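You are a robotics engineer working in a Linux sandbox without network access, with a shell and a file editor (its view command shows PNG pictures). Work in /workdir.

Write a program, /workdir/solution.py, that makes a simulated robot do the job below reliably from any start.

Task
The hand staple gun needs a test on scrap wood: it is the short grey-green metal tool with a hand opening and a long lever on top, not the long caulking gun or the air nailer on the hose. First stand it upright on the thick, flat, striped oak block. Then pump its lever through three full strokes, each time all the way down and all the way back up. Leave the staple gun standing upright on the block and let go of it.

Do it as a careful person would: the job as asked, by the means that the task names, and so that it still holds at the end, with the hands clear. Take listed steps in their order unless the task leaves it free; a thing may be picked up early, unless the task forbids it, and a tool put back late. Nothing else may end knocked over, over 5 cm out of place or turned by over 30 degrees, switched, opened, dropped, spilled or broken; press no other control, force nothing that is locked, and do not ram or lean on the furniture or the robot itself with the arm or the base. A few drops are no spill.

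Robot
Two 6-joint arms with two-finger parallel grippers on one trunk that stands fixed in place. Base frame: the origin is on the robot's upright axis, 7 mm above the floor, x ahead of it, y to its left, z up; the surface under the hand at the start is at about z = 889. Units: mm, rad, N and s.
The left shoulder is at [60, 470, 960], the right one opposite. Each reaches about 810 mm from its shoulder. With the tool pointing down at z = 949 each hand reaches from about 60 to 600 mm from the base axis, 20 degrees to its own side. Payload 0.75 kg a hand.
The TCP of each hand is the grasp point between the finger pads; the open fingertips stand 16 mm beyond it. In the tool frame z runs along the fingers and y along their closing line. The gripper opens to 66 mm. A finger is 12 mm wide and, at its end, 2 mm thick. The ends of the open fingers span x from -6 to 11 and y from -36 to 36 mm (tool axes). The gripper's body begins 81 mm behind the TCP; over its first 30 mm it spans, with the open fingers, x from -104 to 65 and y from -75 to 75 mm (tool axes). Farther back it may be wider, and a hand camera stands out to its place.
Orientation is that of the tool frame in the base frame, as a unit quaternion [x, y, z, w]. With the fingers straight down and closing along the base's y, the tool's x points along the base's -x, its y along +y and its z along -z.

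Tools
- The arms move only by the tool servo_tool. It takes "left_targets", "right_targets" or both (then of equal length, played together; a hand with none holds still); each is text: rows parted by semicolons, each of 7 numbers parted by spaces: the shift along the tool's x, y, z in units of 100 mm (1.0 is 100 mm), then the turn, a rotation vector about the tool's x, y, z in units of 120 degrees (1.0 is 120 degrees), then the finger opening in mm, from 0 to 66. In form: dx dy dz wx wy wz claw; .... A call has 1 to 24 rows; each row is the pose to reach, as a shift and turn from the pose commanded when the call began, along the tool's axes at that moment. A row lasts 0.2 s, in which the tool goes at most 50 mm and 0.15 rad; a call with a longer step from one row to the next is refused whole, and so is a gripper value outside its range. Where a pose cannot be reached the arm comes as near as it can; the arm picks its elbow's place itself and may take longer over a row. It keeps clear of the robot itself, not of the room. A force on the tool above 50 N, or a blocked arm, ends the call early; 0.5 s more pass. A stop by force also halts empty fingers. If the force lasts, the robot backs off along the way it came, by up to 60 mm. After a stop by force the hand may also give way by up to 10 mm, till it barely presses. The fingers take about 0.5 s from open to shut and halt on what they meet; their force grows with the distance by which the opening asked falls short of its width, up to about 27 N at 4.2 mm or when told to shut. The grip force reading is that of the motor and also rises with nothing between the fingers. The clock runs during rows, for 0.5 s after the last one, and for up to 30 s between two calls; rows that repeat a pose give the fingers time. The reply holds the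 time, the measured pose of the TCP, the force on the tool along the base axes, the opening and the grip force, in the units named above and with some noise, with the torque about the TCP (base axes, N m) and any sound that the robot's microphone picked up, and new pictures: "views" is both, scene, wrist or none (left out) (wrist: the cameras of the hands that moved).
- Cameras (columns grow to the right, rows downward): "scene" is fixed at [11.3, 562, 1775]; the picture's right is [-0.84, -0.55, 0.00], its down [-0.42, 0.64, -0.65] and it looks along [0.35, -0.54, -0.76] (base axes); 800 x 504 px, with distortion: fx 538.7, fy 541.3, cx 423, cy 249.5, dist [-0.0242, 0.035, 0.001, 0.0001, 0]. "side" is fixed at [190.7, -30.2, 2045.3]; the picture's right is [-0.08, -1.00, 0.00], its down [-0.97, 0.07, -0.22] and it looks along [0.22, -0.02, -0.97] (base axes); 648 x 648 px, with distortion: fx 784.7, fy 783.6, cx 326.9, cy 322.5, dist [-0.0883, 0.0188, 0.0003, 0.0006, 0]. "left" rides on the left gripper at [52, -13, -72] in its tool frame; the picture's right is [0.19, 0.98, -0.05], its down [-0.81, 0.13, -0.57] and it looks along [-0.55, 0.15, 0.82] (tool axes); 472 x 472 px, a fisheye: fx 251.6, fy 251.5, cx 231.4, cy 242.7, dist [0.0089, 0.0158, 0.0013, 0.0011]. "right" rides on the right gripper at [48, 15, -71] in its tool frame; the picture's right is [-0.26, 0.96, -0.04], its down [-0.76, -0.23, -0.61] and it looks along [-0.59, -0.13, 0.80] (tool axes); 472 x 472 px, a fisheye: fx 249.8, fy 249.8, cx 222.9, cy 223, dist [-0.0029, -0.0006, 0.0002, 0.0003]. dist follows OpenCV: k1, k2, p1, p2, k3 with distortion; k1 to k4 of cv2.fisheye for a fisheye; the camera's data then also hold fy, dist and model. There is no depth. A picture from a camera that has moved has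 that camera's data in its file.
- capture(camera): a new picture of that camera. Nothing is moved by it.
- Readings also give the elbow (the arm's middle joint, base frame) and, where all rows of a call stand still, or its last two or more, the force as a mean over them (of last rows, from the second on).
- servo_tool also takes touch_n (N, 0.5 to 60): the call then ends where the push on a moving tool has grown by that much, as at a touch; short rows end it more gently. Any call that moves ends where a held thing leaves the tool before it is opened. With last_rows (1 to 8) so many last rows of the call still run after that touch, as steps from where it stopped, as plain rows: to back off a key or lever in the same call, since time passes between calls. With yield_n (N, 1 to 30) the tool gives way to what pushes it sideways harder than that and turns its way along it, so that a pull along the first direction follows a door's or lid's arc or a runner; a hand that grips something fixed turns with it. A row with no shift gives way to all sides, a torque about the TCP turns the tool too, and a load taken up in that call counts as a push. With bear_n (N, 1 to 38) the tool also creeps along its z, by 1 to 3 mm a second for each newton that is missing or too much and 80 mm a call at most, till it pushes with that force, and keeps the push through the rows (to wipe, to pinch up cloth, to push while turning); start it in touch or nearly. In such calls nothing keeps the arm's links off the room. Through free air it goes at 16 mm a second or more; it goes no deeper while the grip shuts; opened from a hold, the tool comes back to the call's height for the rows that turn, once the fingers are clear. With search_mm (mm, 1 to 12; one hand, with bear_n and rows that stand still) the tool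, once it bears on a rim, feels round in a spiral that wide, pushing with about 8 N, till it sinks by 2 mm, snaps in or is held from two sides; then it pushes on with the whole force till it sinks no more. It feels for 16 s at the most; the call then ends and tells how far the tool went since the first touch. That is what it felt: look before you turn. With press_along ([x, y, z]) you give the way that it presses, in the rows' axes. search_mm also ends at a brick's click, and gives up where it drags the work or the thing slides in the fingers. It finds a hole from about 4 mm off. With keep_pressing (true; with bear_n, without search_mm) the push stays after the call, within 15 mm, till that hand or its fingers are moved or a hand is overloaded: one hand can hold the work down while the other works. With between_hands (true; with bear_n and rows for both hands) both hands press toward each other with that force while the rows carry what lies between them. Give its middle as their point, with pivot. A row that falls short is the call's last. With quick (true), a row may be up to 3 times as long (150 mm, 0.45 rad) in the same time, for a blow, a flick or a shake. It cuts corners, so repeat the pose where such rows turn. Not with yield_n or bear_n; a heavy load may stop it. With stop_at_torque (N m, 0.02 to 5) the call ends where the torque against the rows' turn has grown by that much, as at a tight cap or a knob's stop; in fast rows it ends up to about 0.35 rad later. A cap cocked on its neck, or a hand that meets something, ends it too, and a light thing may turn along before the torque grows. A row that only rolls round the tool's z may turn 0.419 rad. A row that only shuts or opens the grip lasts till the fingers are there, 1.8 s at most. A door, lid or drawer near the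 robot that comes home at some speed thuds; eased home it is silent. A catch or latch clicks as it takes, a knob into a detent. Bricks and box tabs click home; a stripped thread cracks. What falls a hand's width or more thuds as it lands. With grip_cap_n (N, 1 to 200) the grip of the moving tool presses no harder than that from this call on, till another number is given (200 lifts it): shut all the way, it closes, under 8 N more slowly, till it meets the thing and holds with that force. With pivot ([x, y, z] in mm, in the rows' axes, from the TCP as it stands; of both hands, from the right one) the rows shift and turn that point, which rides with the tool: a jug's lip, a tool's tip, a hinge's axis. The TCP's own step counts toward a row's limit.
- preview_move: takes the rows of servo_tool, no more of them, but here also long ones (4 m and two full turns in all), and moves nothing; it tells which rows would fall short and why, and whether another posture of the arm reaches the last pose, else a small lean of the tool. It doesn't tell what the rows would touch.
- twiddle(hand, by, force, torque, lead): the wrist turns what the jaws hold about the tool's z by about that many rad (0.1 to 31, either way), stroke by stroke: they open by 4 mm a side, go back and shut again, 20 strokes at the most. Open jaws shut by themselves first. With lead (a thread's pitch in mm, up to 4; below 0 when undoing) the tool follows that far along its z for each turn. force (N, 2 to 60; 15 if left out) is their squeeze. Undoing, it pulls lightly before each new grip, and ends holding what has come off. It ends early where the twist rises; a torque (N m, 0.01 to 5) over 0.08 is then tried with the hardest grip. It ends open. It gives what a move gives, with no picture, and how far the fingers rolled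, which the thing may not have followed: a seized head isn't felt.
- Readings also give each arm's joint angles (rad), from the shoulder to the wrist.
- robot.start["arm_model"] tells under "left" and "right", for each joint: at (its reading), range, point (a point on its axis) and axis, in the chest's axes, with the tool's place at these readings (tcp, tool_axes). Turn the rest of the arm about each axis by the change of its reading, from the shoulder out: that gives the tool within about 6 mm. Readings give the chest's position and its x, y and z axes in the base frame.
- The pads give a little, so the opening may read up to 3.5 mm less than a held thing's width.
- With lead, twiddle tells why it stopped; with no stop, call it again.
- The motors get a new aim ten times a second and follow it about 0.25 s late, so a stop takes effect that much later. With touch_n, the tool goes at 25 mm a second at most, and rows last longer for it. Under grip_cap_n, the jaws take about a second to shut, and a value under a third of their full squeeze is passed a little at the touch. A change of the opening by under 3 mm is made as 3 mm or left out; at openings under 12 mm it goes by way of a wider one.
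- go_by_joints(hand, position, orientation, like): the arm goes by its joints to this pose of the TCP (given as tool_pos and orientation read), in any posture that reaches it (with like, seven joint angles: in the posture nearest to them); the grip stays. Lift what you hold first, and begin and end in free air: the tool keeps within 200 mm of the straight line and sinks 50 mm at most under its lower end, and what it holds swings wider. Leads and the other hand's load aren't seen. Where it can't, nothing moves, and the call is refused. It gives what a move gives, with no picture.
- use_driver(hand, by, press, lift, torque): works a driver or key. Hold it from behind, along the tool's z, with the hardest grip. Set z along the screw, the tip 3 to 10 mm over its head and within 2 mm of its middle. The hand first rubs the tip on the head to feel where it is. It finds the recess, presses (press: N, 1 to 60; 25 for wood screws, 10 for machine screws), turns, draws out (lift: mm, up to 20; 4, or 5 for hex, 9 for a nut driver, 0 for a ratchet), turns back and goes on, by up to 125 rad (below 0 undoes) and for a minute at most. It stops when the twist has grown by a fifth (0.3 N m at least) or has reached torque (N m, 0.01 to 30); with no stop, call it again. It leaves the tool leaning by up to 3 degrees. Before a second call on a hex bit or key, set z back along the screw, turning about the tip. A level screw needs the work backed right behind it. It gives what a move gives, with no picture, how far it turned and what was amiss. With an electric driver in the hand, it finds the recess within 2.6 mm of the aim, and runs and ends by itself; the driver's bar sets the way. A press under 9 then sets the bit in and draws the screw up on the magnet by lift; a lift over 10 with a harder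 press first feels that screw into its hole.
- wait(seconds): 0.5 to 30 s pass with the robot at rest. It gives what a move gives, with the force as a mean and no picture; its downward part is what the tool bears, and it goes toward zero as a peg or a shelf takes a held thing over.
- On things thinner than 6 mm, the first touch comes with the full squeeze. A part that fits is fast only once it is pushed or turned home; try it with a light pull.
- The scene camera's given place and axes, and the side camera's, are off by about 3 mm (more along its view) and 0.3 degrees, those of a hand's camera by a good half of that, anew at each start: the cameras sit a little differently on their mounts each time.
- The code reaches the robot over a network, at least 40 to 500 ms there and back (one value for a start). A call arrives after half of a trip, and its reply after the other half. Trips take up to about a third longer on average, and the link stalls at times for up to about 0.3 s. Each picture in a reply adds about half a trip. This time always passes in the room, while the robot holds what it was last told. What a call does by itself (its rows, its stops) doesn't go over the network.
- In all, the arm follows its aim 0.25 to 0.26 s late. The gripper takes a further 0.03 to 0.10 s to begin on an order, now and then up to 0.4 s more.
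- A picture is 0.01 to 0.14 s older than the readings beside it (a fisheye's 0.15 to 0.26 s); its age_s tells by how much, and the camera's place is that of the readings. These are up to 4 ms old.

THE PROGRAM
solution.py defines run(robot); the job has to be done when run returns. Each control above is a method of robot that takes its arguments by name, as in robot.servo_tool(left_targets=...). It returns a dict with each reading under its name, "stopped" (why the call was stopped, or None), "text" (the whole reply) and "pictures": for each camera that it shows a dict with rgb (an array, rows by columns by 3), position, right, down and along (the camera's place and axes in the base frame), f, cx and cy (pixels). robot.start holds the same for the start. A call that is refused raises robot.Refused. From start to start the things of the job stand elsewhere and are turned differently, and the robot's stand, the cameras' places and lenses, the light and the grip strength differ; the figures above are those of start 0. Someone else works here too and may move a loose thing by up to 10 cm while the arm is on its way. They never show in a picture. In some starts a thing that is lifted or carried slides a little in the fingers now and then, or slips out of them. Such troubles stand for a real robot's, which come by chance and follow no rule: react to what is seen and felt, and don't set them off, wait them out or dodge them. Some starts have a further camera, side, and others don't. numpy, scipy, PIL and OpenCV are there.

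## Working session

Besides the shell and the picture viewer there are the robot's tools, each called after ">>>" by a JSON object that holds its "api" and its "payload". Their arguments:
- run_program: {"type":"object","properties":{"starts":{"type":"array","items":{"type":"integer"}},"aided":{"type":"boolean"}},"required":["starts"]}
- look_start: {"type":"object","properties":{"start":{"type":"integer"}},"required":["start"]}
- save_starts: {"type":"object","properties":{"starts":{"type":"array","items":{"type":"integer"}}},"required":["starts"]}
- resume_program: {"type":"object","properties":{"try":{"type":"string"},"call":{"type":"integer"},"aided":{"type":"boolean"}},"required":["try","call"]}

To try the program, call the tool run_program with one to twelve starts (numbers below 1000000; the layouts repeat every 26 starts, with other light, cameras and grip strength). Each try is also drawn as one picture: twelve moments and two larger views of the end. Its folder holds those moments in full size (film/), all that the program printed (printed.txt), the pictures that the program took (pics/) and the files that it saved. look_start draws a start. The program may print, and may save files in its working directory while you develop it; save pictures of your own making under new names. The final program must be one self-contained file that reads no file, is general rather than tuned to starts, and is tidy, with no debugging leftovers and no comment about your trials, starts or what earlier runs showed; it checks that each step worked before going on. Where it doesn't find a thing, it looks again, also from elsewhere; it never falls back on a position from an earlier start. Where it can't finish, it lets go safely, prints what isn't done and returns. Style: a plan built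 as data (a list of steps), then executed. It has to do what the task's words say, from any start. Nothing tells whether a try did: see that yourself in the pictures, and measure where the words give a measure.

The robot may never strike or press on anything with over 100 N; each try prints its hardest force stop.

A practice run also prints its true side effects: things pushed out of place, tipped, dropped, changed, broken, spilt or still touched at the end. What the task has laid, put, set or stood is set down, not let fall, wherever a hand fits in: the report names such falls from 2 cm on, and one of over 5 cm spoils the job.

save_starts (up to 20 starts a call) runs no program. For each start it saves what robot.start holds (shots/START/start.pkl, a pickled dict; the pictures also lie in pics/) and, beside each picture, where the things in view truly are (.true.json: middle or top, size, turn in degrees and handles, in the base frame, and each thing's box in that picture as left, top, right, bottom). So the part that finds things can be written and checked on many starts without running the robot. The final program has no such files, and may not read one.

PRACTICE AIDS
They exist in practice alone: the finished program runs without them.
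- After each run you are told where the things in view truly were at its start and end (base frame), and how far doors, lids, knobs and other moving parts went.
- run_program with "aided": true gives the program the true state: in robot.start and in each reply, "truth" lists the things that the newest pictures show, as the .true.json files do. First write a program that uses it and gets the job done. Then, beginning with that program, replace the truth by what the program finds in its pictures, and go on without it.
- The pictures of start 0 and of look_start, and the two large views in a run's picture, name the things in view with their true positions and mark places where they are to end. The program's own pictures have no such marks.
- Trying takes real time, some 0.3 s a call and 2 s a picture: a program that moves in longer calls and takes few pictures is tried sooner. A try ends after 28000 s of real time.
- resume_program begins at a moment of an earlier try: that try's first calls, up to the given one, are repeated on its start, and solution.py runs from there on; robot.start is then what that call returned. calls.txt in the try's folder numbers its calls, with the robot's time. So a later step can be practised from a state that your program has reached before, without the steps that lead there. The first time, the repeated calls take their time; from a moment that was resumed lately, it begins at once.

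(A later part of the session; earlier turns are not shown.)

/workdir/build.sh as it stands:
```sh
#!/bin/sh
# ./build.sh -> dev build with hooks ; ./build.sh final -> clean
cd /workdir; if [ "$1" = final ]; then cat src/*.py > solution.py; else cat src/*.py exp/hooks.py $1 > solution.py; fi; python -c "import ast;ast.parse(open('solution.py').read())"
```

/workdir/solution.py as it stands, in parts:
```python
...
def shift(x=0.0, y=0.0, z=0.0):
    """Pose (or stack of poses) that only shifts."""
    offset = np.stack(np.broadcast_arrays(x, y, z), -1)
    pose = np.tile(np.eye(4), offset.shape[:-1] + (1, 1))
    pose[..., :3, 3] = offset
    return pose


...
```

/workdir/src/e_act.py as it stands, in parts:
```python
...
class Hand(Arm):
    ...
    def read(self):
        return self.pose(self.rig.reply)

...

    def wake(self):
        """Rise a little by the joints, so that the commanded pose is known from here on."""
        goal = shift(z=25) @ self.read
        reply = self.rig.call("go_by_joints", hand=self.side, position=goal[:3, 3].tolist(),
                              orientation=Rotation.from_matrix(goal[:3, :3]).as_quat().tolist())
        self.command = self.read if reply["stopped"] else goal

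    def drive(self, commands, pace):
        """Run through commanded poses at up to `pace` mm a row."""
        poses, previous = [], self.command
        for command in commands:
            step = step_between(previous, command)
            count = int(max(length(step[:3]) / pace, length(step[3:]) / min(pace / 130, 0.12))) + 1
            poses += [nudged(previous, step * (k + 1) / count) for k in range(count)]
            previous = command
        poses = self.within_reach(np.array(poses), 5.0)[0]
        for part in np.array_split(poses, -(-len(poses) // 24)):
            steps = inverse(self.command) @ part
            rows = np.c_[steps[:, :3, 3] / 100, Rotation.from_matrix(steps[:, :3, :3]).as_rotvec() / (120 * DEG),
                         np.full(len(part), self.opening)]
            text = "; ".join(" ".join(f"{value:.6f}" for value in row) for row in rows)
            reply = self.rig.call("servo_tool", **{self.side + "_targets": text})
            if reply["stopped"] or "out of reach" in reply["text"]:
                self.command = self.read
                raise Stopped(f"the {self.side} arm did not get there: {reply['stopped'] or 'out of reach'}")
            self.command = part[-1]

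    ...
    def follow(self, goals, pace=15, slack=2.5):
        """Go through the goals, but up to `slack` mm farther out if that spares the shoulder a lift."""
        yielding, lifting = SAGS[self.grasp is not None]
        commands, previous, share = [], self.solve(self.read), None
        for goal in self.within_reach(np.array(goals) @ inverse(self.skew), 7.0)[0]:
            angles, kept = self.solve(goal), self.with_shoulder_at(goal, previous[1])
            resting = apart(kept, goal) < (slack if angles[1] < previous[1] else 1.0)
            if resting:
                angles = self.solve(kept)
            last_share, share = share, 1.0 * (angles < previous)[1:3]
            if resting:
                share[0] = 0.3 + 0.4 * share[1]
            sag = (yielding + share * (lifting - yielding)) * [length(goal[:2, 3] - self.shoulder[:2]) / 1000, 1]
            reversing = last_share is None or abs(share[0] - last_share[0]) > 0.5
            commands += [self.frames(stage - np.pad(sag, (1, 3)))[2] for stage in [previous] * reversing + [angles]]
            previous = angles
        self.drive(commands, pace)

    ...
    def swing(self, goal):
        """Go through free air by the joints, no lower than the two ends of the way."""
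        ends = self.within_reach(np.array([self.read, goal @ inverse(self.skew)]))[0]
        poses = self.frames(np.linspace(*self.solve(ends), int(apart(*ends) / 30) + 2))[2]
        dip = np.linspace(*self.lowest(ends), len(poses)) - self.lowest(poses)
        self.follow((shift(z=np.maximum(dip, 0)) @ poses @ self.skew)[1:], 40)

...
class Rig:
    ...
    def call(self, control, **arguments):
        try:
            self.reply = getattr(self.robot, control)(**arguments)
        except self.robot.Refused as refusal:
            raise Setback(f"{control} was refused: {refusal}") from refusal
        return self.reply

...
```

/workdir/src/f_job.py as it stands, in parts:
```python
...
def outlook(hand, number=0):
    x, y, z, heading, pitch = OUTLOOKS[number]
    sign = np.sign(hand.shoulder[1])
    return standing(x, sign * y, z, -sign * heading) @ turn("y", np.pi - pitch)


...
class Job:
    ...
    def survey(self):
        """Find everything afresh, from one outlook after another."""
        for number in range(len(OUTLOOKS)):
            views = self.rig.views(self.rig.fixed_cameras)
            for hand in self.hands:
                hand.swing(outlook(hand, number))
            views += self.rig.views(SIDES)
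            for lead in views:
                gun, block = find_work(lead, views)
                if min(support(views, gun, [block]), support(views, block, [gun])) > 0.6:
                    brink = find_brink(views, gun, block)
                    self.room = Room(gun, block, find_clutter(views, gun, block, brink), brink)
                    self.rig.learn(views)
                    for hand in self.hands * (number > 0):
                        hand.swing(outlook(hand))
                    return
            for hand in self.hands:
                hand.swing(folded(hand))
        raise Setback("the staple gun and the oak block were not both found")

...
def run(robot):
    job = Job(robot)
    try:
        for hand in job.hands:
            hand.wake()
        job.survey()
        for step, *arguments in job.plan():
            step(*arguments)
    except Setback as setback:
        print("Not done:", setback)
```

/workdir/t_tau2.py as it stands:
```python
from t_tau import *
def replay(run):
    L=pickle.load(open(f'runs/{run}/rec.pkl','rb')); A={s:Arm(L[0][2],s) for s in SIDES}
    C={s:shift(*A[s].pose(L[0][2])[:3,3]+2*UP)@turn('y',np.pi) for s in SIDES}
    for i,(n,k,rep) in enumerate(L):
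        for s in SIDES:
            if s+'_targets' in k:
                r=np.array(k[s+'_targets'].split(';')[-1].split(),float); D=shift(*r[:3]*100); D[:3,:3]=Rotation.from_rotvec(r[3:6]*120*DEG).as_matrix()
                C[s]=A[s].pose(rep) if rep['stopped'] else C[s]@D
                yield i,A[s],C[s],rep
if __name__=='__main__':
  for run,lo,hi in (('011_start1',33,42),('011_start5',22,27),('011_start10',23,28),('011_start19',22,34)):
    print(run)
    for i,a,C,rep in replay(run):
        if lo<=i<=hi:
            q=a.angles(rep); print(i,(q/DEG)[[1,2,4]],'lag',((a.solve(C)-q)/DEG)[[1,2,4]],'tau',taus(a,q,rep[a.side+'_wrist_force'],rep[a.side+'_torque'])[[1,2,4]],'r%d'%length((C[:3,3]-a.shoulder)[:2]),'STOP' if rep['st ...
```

```bash
cd /workdir && cat src/c_vision.py; cat dev.py; cat mkres.py; ls runs | tail -8; cat runs/015_start22/calls.txt; cat runs/015_start22/log.txt
```

```text
# ---------------------------------------------------------------- seeing

# A picture's tone has three channels: log brightness, red against green, and green against blue.
# A tint says in which direction of these a thing differs from the bench.
TINTS = {"steel": np.array([-0.25, -1.0, 0.0], np.float32), "wood": np.array([0.0, 0.6, 0.7], np.float32)}


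def camera_pose(picture):
    pose = shift(*picture["position"])
    pose[:3, :3] = np.transpose([picture["right"], picture["down"], picture["along"]])
    return pose


def blur(image, sigma):
    return cv2.GaussianBlur(image, (0, 0), sigma)


def gradients(image):
    return cv2.Sobel(image, cv2.CV_32F, 1, 0) / 8, cv2.Sobel(image, cv2.CV_32F, 0, 1) / 8


def sample(image, pixels):
    """The image's values at a two-dimensional array of pixels, zero outside it."""
    pixels = np.clip(pixels, -50, 3000).astype(np.float32)
    return cv2.remap(image, pixels[..., 0], pixels[..., 1], cv2.INTER_LINEAR)


@dataclass
class Thing:
    shape: Shape
    tint: str
    pose: np.ndarray
    size: float
    loose: bool = False                 # not known to rest on a surface
    stretch: tuple = (1.0, 1.0, 1.0)

    def to_room(self, points):
        return place(self.pose, np.asarray(points) * self.size * self.stretch)

    def to_own(self, points):
        return place(inverse(self.pose), points) / self.size / self.stretch

    def distance(self, points):
        return self.shape.distance(self.to_own(points)) * self.size

    @property
    def middle(self):
        return self.to_room(self.shape.middle)

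    def moved(self, step, pivot=None):
        """The thing shifted, and turned about the pivot or else its middle."""
        about = shift(*(self.middle if pivot is None else pivot))
        return replace(self, pose=nudged(about, np.asarray(step, float)) @ inverse(about) @ self.pose)

    def zoomed(self, eye, factor):
        """The larger and farther thing that looks the same from the eye."""
        step = np.r_[(self.pose[:3, 3] - eye) * (factor - 1), 0, 0, 0]
        return replace(self, pose=nudged(self.pose, step), size=self.size * factor)


class View:
    """One picture, prepared for matching.  `pose` is the camera's `given` pose as corrected."""

    def __init__(self, name, picture, robot_parts):
        self.name, self.picture, self.on_hand = name, picture, name in SIDES
        self.given = self.pose = self.expected = camera_pose(picture)
        self.doubt = np.repeat([6.0, 3 * DEG] if self.on_hand else [3.5, 0.3 * DEG], 3)
        red, green, blue = np.moveaxis(np.log(blur(picture["rgb"].astype(np.float32), 0.6) + 14), 2, 0)
        self.tone = np.dstack([(red + green + blue) / 3, 3 * blur(red - green, 0.7), 1.5 * blur(green - blue, 0.7)])
        clear = np.ones(red.shape, np.uint8)
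        for part in robot_parts:
            pixels = self.project(part[unit(part - self.eye) @ self.pose[:3, 2] > 0.2])
            if len(pixels) > 2:
                cv2.fillConvexPoly(clear, cv2.convexHull(pixels.round().astype(np.int32)), 0)
        if self.on_hand:
            rows, columns = np.indices(red.shape)
            clear[np.hypot(columns - picture["cx"], rows - picture["cy"]) > 0.56 * len(red)] = 0
        self.clear = cv2.erode(clear, np.ones((5, 5), np.uint8), borderValue=0).astype(np.float32)
        self.maps = {}

    @property
    def eye(self):
        return self.pose[:3, 3]

    def project(self, points):
        lens, k = self.picture, self.picture["dist"]
        x, y, z = np.moveaxis((points - self.eye) @ self.pose[:3, :3], -1, 0)
        radius = np.hypot(x, y) + 1e-9
        if lens["model"] == "fisheye":
            angle = np.arctan2(radius, z)
            a2 = np.minimum(angle ** 2, 2)
            gain = angle * (1 + a2 * (k[0] + a2 * (k[1] + a2 * (k[2] + a2 * k[3])))) / radius
            u, v = x * gain, y * gain
        else:
            z = np.maximum(z, 0.2 * radius)
            x, y, r2 = x / z, y / z, np.minimum((radius / z) ** 2, 1.2)
            gain = 1 + r2 * (k[0] + r2 * (k[1] + r2 * k[4]))
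            u = x * gain + 2 * k[2] * x * y + k[3] * (r2 + 2 * x * x)
            v = y * gain + k[2] * (r2 + 2 * y * y) + 2 * k[3] * x * y
        return np.stack([lens["f"] * u + lens["cx"], lens["fy"] * v + lens["cy"]], -1)

    def edge_map(self, tint):
        """At half size: the direction of edges (as doubled angles) and of the rise in the tint."""
        if tint not in self.maps:
            dx, dy = gradients(blur(self.tone, 0.8))
            energy = (dx * dx + dy * dy).sum(2) + 0.04 ** 2
            tx, ty = dx @ TINTS[tint], dy @ TINTS[tint]
            steepness = np.sqrt(tx * tx + ty * ty + 0.05 ** 2)
            layers = np.dstack([(dx * dx - dy * dy).sum(2) / energy, 2 * (dx * dy).sum(2) / energy,
                                tx / steepness, ty / steepness]) * self.clear[..., None]
            self.maps[tint] = np.ascontiguousarray(blur(layers, 1.3)[::2, ::2])
        return self.maps[tint]

    def outline(self, thing, others=()):
        """The thing's visible edges: points, pixels, normals in the picture, weights, is-outline.

        A normal is a pixel long, or from close by as long as a millimetre looks."""
        points, tangents, normals, outer = thing.shape.edges(thing.to_own(self.eye))
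        points, along, out = thing.to_room([points, points + tangents, points + normals])
        pixels, along, out = self.project(np.array([points, along, out]))
        across = unit((along - pixels)[:, ::-1] * [1, -1])
        across *= np.sign(((out - pixels) * across).sum(1, keepdims=True))
        across *= np.maximum(self.picture["f"] / length(points - self.eye), 1)[:, None]
        weights = np.minimum(length(along - pixels), 1.0) * np.where(outer, 1.0, 0.35)
        for other in others:
            own = other.to_own(points)
            weights[other.shape.crossed(own, unit(other.to_own(self.eye) - own))[0]] = 0
        keep = (weights > 0) & (unit(points - self.eye) @ self.pose[:3, 2] > 0.15)
        return points[keep], pixels[keep], across[keep], weights[keep], outer[keep]

    def match(self, thing, offsets, others=()):
        """How well the thing's edges match the picture when shifted by each of the pixel offsets."""
        _, pixels, across, weights, outer = self.outline(thing, others)
        if len(pixels) < 8:
            return np.zeros(offsets.shape[:2])
        cells, (nx, ny) = (pixels / 2).round().astype(int), unit(across).T
        corner = cells.min(0)
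        template = np.zeros((*(np.ptp(cells, axis=0)[::-1] + 1), 4), np.float32)
        np.add.at(template, tuple((cells - corner).T[::-1]),
                  weights[:, None] * np.c_[nx * nx - ny * ny, 2 * nx * ny, -nx * outer, -ny * outer])
        offsets = np.clip(offsets / 2, -150, 150)
        low = np.floor(offsets.min((0, 1)))
        size = (np.ceil(offsets.max((0, 1))) - low).astype(int) + template.shape[1::-1] + 1
        window = cv2.warpAffine(self.edge_map(thing.tint), np.c_[np.eye(2), -corner - low], tuple(size),
                                flags=cv2.INTER_NEAREST)
        scores = sum(cv2.matchTemplate(a, b, cv2.TM_CCORR) for a, b in zip(cv2.split(window), cv2.split(template)))
        return sample(scores, offsets - low) / (weights.sum() + 10)

    def nearest_edges(self, pixels, across, reach):
        """For each pixel the offset along its normal to the likeliest edge, and how clear that is."""
        steps = np.arange(-np.ceil(2 * reach) - 2, np.ceil(2 * reach) + 3)
        line = pixels[:, None] + steps[None, :, None] * across[:, None]
        tangent = (across[:, ::-1] * [1, -1])[:, None]
        before, on, after = (sample(self.tone, line + k * tangent) for k in (-1.5, 0, 1.5))
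        profile = (before + on + after) / 3
        slope = length(profile[:, 2:] - profile[:, :-2]) / 2
        askew = length(after - before)[:, 2:-2] / 3
        left, peak, right = slope[:, :-2], slope[:, 1:-1], slope[:, 2:]
        clarity = peak ** 2 / (peak ** 2 + 3 * askew ** 2 + 0.03 ** 2) * ((peak > left) & (peak >= right))
        clarity *= sample(self.clear, line[:, 2:-2])
        where = steps[2:-2] + np.clip(0.5 * (right - left) / (np.abs(2 * peak - left - right) + 1e-6), -0.5, 0.5)
        best = np.arange(len(pixels)), np.argmax(clarity * np.exp(-0.5 * (where / reach) ** 2), 1)
        return where[best], clarity[best]

    def evidence(self, thing, others=()):
        """Weight of the thing's outline that is found in the picture, and weight that is in view."""
        _, pixels, across, weights, outer = self.outline(thing, others)
        if not outer.any():
            return np.zeros(2)
        pixels, weights = pixels[outer], weights[outer] * sample(self.clear, pixels[None, outer])[0]
        offsets, clarity = self.nearest_edges(pixels, across[outer], 1.5)
        return np.array([weights @ (np.minimum(1.4 * clarity, 1) * np.exp(-0.5 * (offsets / 1.3) ** 2)),
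                         weights.sum()])


def support(views, thing, others=()):
    """Share of the thing's outline, as far as it is in view, that the pictures confirm."""
    found, in_view = sum(view.evidence(thing, others) for view in views)
    return found / (in_view + 3)


def without(things, thing):
    return [other for other in things if other is not thing]


def adjust(views, things, fixed=(), reaches=(4, 3, 2, 1.5, 1.5), level=0.0, cameras=True):
    """Fit things and camera poses to the edges by least squares; return the fitted things.

    `fixed` things only serve to set the cameras.  With `level`, the common height and size of
    the things are fitted too, the height within about that much."""
    things = list(things)
    doubts = [[level, level / 600]]
    for thing in things:
        doubts.append([30, 30, 30, 0.15, 0.15, 0.3] if thing.loose else [30, 30, 0, 0, 0, 0.3])
        doubts.append([0.004 if level else 0] * 3)
    doubts = np.concatenate(doubts + [view.doubt * cameras for view in views]) + 1e-6
    first_view, change = 2 + 9 * len(things), np.zeros(len(doubts))
    change[first_view:] = cameras * np.ravel([step_between(view.expected, view.pose) for view in views])
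    for reach in reaches:
        normal, pull = np.diag(doubts ** -2), -change / doubts ** 2
        everything = [*things, *fixed]
        for (v, view), (t, thing) in product(enumerate(views), enumerate(everything)):
            points, pixels, across, weights, _ = view.outline(thing, without(everything, thing))
            if len(points) < 8:
                continue
            offsets, clarity = view.nearest_edges(pixels, across, reach)
            weights = weights * clarity * np.maximum(1 - (offsets / (1.8 * reach)) ** 2, 0) ** 2 / (0.5 * reach) ** 2
            slope = (((view.project(points + np.eye(3)[:, None]) - pixels) * across).sum(2) / length(across) ** 2).T
            rows = np.zeros((len(points), len(doubts)))
            rows[:, first_view + 6 * v:first_view + 6 * v + 6] = -np.c_[slope, np.cross(points - view.eye, slope)]
            if t < len(things):
                growth = (slope @ thing.pose[:3, :3]) * place(inverse(thing.pose), points)
                rows[:, 0], rows[:, 1] = slope[:, 2], growth.sum(1)
                rows[:, 2 + 9 * t:11 + 9 * t] = np.c_[slope, np.cross(points - thing.middle, slope), growth]
            normal += rows.T @ (rows * weights[:, None])
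            pull += rows.T @ (weights * offsets)
        step = np.linalg.solve(normal, pull)
        change += step
        for t, thing in enumerate(things):
            own = step[2 + 9 * t:11 + 9 * t]
            things[t] = replace(thing.moved(own[:6] + [0, 0, step[0], 0, 0, 0]), size=thing.size * (1 + step[1]),
                                stretch=thing.stretch * (1 + own[6:]))
        for view, own in zip(views, step[first_view:].reshape(-1, 6)):
            view.pose = nudged(view.pose, own)
    return things


def square(radius, spacing):
    """A square grid of two-dimensional offsets."""
    steps = np.arange(-np.ceil(radius / spacing), np.ceil(radius / spacing) + 1) * spacing
    return np.stack(np.meshgrid(steps, steps, indexing="ij"), -1)


def best_cell(scores):
    return np.unravel_index(np.argmax(scores), scores.shape)


def best_step(views, things, others, pivot, doubt):
    """The step about the pivot, within the doubt, that lays the things best on the edges; its match."""
    chance, probes = np.random.default_rng(0), []
    for view, thing in product(views, things):
        parts = view.outline(thing, without([*things, *others], thing))
        near = sample(view.clear, parts[1][:, None] + square(20, 20).reshape(-1, 2)).any(1) if len(parts[1]) else []
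        chosen = chance.permutation(np.flatnonzero(near))[:110]
        if len(chosen) >= 8:
            points, pixels, across, weights, outer = (part[chosen] for part in parts)
            motions = np.array([step[:3] + np.cross(step[3:], points - pivot) for step in np.diag(doubt)])
            slopes = (view.project(points + motions) - view.project(points - motions)) / 2
            nx, ny = unit(across).T
            wanted = np.c_[nx * nx - ny * ny, 2 * nx * ny, -nx * outer, -ny * outer] * weights[:, None]
            probes.append((view.edge_map(thing.tint), pixels, slopes.reshape(6, -1), wanted / (weights.sum() + 10)))
    trials = np.vstack([np.zeros(6), chance.normal(size=(9000, 6))])
    for spread in (0.3, 0.18, 0.1, 0.05, 0.0):
        scores = -0.008 * length(trials) ** 2
        for edge_map, pixels, slopes, wanted in probes:
            edges = sample(edge_map, (pixels + (trials @ slopes).reshape(len(trials), -1, 2)) / 2)
            scores += edges.reshape(len(trials), -1) @ wanted.astype(np.float32).ravel()
        elite = trials[np.argsort(-scores)[:60]]
        trials = np.vstack([elite, np.repeat(elite, 30, 0) + spread * chance.normal(size=(1800, 6))])
    return trials[0] * doubt, scores.max()


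def aim(view, things, others=()):
    """Set the camera, within its doubt, so that known things match best; return the match."""
    view.pose = view.expected
    step, score = best_step([view], things, others, view.eye, view.doubt)
    view.pose = nudged(view.pose, -step)
    return score


def likely_spots(views, thing, count):
    """Places on the bench, at the height of the thing's middle, where its tint stands out."""
    grid = square(700, 10)[38:106] + [600, 0]
    points = np.dstack([grid, np.full(grid.shape[:2], thing.middle[2])])
    width = np.ptp(thing.shape.points, axis=0)[:2].min() / 60 + 1.3
    scores = 0
    for view in views:
        pixels = view.project(points)
        clear, tint = sample(view.clear, pixels), sample(blur(view.tone @ TINTS[thing.tint], 2), pixels)
        if clear.any():
            tint = np.clip(tint - np.median(tint[clear > 0]), -0.15, 0.6) * clear
            around = blur(tint, 3 * width) / (blur(clear, 3 * width) + 0.01)
            scores = scores + blur(tint - around * clear, width)
    scores = scores + np.zeros(grid.shape[:2], np.float32)
    peaks = scores == cv2.dilate(scores, np.ones((9, 9)))
    return grid[peaks][np.argsort(-scores[peaks])[:count]]


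def scan(views, thing, spots, radius, turns, others=(), count=4):
    """The best few distinct (match, thing) for the thing turned and moved to near the spots."""
    grid = np.pad(square(radius, 3), ((0, 0), (0, 0), (0, 1)))
    found = []
    for spot, angle in product(spots, turns):
        trial = thing.moved([*(spot - thing.middle[:2]), 0, 0, 0, angle])
        scores = sum(view.match(trial, view.project(trial.middle + grid) - view.project(trial.middle), others)
                     for view in views)
        found.append((scores.max(), trial.moved([*grid[best_cell(scores)], 0, 0, 0])))
    distinct = []
    for score, trial in sorted(found, key=lambda pair: -pair[0]):
        if len(distinct) < count and all(apart(trial.pose, kept.pose) > 28 for _, kept in distinct):
            distinct.append((score, trial))
    return distinct


def find(views, thing, spots, radius, turns, others=(), **freedom):
    """The thing, fitted where it matches the views best near the spots, and its match."""
    fitted = [adjust(views, [trial], others, cameras=False, **freedom)[0]
              for _, trial in scan(views, thing, spots, radius, turns, others)]
    scores = [np.mean([view.match(trial, square(1, 1), others).max() for view in views])
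              + support(views, trial, others) for trial in fitted]
    return fitted[np.argmax(scores)], max(scores)


HALF_TURN, FULL_TURN = np.arange(0, 180, 5) * DEG, np.arange(0, 360, 7.5) * DEG


def find_work(lead, views):
    """Find block and gun in the lead view, then their distance and size with the other views."""
    lead.pose = lead.expected
    found = []
    for height in range(680, 1130, 55):
        block = Thing(BLOCK, "wood", shift(z=height), 1.0)
        found.append(find([lead], block, likely_spots([lead], block, 6), 60, HALF_TURN, level=20))
    block = max(found, key=lambda pair: pair[1])[0]
    block = block.zoomed(lead.eye, 1 / block.size)
    gun = Thing(gun_shape(), "steel", shift(z=block.pose[2, 3]), 1.0)
    gun, _ = find([lead], gun, likely_spots([lead], gun, 6), 55, FULL_TURN, [block])
    options = [[gun.zoomed(lead.eye, size), block.zoomed(lead.eye, size)] for size in np.arange(0.88, 1.13, 0.02)]
    things = max(options, key=lambda option: sum(aim(view, option) for view in without(views, lead)))
    for view in without(views, lead):
        aim(view, things)
    gun, block = adjust(views, things, reaches=(5, 4, 3, 2, 2, 1.5), level=40)
    gun, _ = find(views, gun, [gun.middle[:2], *likely_spots(views, gun, 2)], 45, FULL_TURN, [block])
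    return adjust(views, [gun, block], reaches=(3, 2, 1.5, 1.5), level=20)


def find_brink(views, gun, block):
    """Frame on the bench's front edge, its x pointing onto the bench."""
    height, near = block.pose[2, 3], block.middle[0]
    depths, lengths = np.arange(-330.0, 0), np.arange(-250.0, 600, 5)
    grid = np.stack(np.broadcast_arrays(depths[:, None], lengths, 0.0), -1)
    edge_maps = []
    for view in views:
        pixels = view.project(STAND.points[unit(STAND.points - view.eye) @ view.pose[:3, 2] > 0.2]) / 2
        edge_maps.append(view.edge_map("wood").copy())
        if len(pixels) > 2 and not view.on_hand:
            cv2.fillConvexPoly(edge_maps[-1], cv2.convexHull(pixels.astype(np.int32)), 0)
    best = -np.inf, None
    for angle in np.arange(-20, 20.1, 0.25) * DEG:
        frame, scores = standing(near, block.middle[1], height, angle), 0
        points = place(frame, grid)
        for view, edge_map in zip(views, edge_maps):
            pixels = view.project(points)
            nx, ny = np.moveaxis(unit(np.gradient(pixels, axis=1))[..., ::-1] * [1, -1], -1, 0)
            edges = sample(edge_map, pixels / 2)
            along = (edges[..., 0] * (nx * nx - ny * ny) + edges[..., 1] * 2 * nx * ny).mean(1)
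            scores = scores + np.sqrt(np.maximum(along, 0) + 0.01)
        scores = scores - 0.5 * np.array([scores[min(k + 18, 300):k + 80].max() for k in range(len(scores))])
        scores[depths > place(inverse(frame), gun.middle)[0]] = -9
        if scores.max() > best[0]:
            best = scores.max(), frame @ shift(depths[np.argmax(scores)])
    return best[1]


def find_clutter(views, gun, block, brink):
    """The board and the cradle that it stands on, as far as the pictures confirm them."""
    known = [gun, block]
    around = gun.middle + np.pad(square(330, 110).reshape(-1, 2), ((0, 0), (0, 1)))
    spots = [spot[:2] for spot in around if place(inverse(brink), spot)[0] > 150
             and length(spot[:2] - block.middle[:2]) > 150 and 100 < length(spot - gun.middle) < 400]
    for shape in (BOARD, CRADLE):
        thing = Thing(shape, "wood", shift(z=block.pose[2, 3]), block.size)
        thing, _ = find(views, thing, spots, 57, HALF_TURN, known)
        if support(views, thing, known) > 0.3:
            known.append(thing)
            spots = thing.middle[:2] + square(80, 80).reshape(-1, 2)
    return known[2:]


def lever_angle(views, gun):
    """How far the pictures show the lever to be pressed."""
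    angles = np.arange(-4, 29, 2) * DEG
    return angles[np.argmax([support(views, replace(gun, shape=gun_shape(angle))) for angle in angles])]
import glob,time,sys,os
os.environ.setdefault('OPENBLAS_NUM_THREADS','1')
for _f in sorted(glob.glob('/workdir/src/*.py')): exec(compile(open(_f).read(),_f,'exec'))
cv2.setNumThreads(1)
from common import load,starts,pickle
from mont import mont
np.set_printoptions(suppress=True,precision=2,linewidth=200)
def truthposes(th):
    g=th['staple gun']; b=th['oak worktop offcut']; s=b['size'][0]/260; z=g['foot_top_z'][0]
    return standing(*g['centre'][:2],z,g['yaw']*DEG),standing(*b['centre'][:2],z,b['yaw']*DEG),s
def mkview(arms,rep,n): return View(n,rep['pictures'][n],[p for a in arms for p in a.visible_parts(rep,n)])
def draw(view,things,K=1,brink=None):
    im=view.picture['rgb'][...,::-1]; im=(255*(im/255.)**0.75).astype('uint8'); im[...,2]=np.where(view.clear>0,im[...,2],im[...,2]//2+70)
    im=cv2.resize(im,None,fx=K,fy=K,interpolation=cv2.INTER_CUBIC)
    for t in things:
        _,px,_,_,o=view.outline(t,without(things,t))
        for (u,v),oo in zip((px+.5)*K,o):
            if oo or K>1: cv2.circle(im,(int(u),int(v)),1,(0,255,0) if oo else (255,0,0),-1)
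    if brink is not None:
        for u,v in (view.project(place(brink,[[0,y,0] for y in range(-300,700,20)]))+.5)*K: cv2.circle(im,(int(u),int(v)),2,(255,255,0),-1)
    return im
def err(t,T,sym=False):
    d=t.pose[:3,3]-T[:3,3]; a=wrapped(yaw_of(t.pose)-yaw_of(T)); a=wrapped(2*a)/2 if sym else a
    return np.r_[d,a/DEG].round(1)
# python mkres.py RUN CALL exp/file.py -> solution.py with COMMAND dict for resume
from t_tau2 import *
run_,call,f=sys.argv[1],int(sys.argv[2]),sys.argv[3]; CC={}
for i,a,C,rep in replay(run_):
    if i<=call: CC[a.side]=C.tolist()
open('exp/_r.py','w').write('\nCOMMAND=%r\n'%CC+open(f).read()); os.system('./build.sh exp/_r.py')
014_start19
014_start21
014_start5
014_start8
015_start0
015_start22
015_start5
015_start8
1 0.9 s go_by_joints
```

```bash
cd /workdir && cat runs/015_start22/printed.txt | head -5; python - <<'E'
import re
p='src/e_act.py'; s=open(p).read()
s=s.replace("[previous] * reversing + [angles]","[previous] * bool(reversing) + [angles]")
old=s[s.index("    def wake(self):"):s.index("    def drive(")]
new='''    def wake(self):
        """Make a small move by the joints, so that the commanded pose is exactly known from here on."""
        goal = shift(z=10) @ self.command
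        with suppress(Setback):
            reply = self.rig.call("go_by_joints", hand=self.side, position=goal[:3, 3].tolist(),
                                  orientation=Rotation.from_matrix(goal[:3, :3]).as_quat().tolist())
            self.command = self.read if reply["stopped"] else goal

'''
s=s.replace(old,new); open(p,'w').write(s)
p='src/f_job.py'; s=open(p).read()
s=s.replace('''                hand.swing(outlook(hand, number))
            views +=''','''                hand.swing(outlook(hand, number))
                hand.wake()
            views +=''')
s=s.replace('''        for hand in job.hands:
            hand.wake()
''','')
open(p,'w').write(s)
E
./build.sh; grep -n "wake" solution.py
```

```text
Not done: go_by_joints was refused: it found no way there; nothing moved
1096:    def wake(self):
1267:                hand.wake()
```

>>> {"api": "run_program", "payload": {"starts": [0,8], "aided": true}}

```text
start 0: the program ran to its end; ended at 270 s after 242 calls; force stops 1, the hardest at 50 N; side effects: none; picture: runs/016_start0/film.png
truly, at the start (base frame, mm): staple gun middle [532.0, 109.0, 949.0], turned -119.0 degrees; oak worktop offcut middle [404.0, -225.0, 909.0], turned 81.0 degrees; staple gun lever middle [547.0, 134.0, 1030.0], turned to -0.0 degrees (shut 0.0, open 24.0); caulking gun rod middle [427.0, 613.0, 916.0], slid to 0.0 (shut 0.0, open 142.0); caulking gun middle [632.0, 473.0, 911.0], turned 45.0 degrees; caulking gun trigger middle [573.0, 567.0, 908.0], turned to -0.0 degrees (shut 0.0, open 24.0); nailer magazine middle [614.0, -429.0, 931.0], slid to 0.0 (shut 0.0, open 116.0); nailer magazine catch middle [649.0, -500.0, 931.0], slid to -0.0 (shut 0.0, open 3.0); nailer safety nose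 middle [593.0, -286.0, 920.0], slid to -0.0 (shut 0.0, open 8.0)
truly, at the end (base frame, mm): staple gun middle [410.0, -203.0, 989.0], turned -61.0 degrees; oak worktop offcut middle [404.0, -225.0, 909.0], turned 81.0 degrees; staple gun lever middle [397.0, -178.0, 1070.0], turned to -0.0 degrees (shut 0.0, open 24.0); caulking gun rod middle [427.0, 613.0, 916.0], slid to 0.0 (shut 0.0, open 142.0)
truly, parts that move: staple gun lever turns from 0 (shut) to 24 (open) degrees: -0 at the start, -0 to 24 on the way, -0 at the end; caulking gun rod slides from 0 (shut) to 142 (open) mm: 0 at the start, 0 to 0 on the way, 0 at the end; caulking gun trigger turns from 0 (shut) to 24 (open) degrees: -0 at the start, -0 to -0 on the way, -0 at the end; nailer magazine slides from 0 (shut) to 116 (open) mm: 0 at the start, 0 to 0 on the way, 0 at the end; nailer magazine catch slides from 0 (shut) to 3 (open) mm: -0 at the start, -0 to -0 on the way, -0 at the end; nailer safety nose slides from 0 (shut) to 8 (open) mm: -0 at the start, -0 to -0 on the way, -0 at the end; nailer trigger slides from 0 (shut) to 7 (open) mm: -0 at the start, -0 to -0 on the way, -0 at the end; marking bench drawer slides from 0 (shut) to 337 (open) mm: 0 at the start, 0 to 0 on the way, 0 at the end
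Not done: the left arm did not get there: out of reach

start 8: the program ran to its end; ended at 198 s after 158 calls; force stops 1, the hardest at 51 N; side effects: stapler lever is still touched; picture: runs/016_start8/film.png
truly, at the start (base frame, mm): staple gun middle [575.0, 177.0, 879.0], turned 133.0 degrees; oak worktop offcut middle [487.0, -166.0, 842.0], turned -115.0 degrees; staple gun lever middle [593.0, 158.0, 953.0], turned to -0.0 degrees (shut 0.0, open 24.0)
truly, at the end (base frame, mm): staple gun middle [493.0, -164.0, 916.0], turned 41.0 degrees; oak worktop offcut middle [487.0, -166.0, 842.0], turned -115.0 degrees; staple gun lever middle [471.0, -184.0, 968.0], turned to 16.2 degrees (shut 0.0, open 24.0); nailer safety nose middle [671.0, -210.0, 853.0], slid to -0.0 (shut 0.0, open 8.0); nailer magazine middle [702.0, -338.0, 862.0], slid to 0.0 (shut 0.0, open 106.0); nailer trigger middle [766.0, -268.0, 853.0], slid to -0.0 (shut 0.0, open 7.0); brad nailer middle [763.0, -304.0, 853.0], turned -178.0 degrees; nailer magazine catch middle [739.0, -400.0, 862.0], slid to -0.0 (shut 0.0, open 3.0); air coupler collar middle [795.0, -417.0, 853.0], slid to -0.0 (shut 0.0, open 6.0); samples bench drawer middle [545.0, -450.0, 645.0], slid to 36.9 (shut 0.0, open 308.0); plywood shelf middle [715.0, 110.0, 881.0], turned -137.0 degrees; air hose coupler middle [795.0, -430.0, 853.0], turned 104.0 degrees
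truly, parts that move: staple gun lever turns from 0 (shut) to 24 (open) degrees: -0 at the start, -0 to 24 on the way, 16.2 at the end; marking bench drawer slides from 0 (shut) to 308 (open) mm: 0 at the start, 0 to 0 on the way, 0 at the end; nailer safety nose slides from 0 (shut) to 8 (open) mm: -0 at the start, -0 to -0 on the way, -0 at the end; caulking gun trigger turns from 0 (shut) to 24 (open) degrees: -0 at the start, -0 to -0 on the way, -0 at the end; nailer trigger slides from 0 (shut) to 7 (open) mm: -0 at the start, -0 to -0 on the way, -0 at the end; nailer magazine slides from 0 (shut) to 106 (open) mm: 0 at the start, 0 to 0 on the way, 0 at the end; nailer magazine catch slides from 0 (shut) to 3 (open) mm: -0 at the start, -0 to -0 on the way, -0 at the end; air coupler collar slides from 0 (shut) to 6 (open) mm: -0 at the start, -0 to -0 on the way, -0 at the end
Not done: the right arm did not get there: stopped in row 3 (right hand): the force on the tool passed its limit at 51 N (the readings are from after the stop); the commanded pose is now the measured one
```

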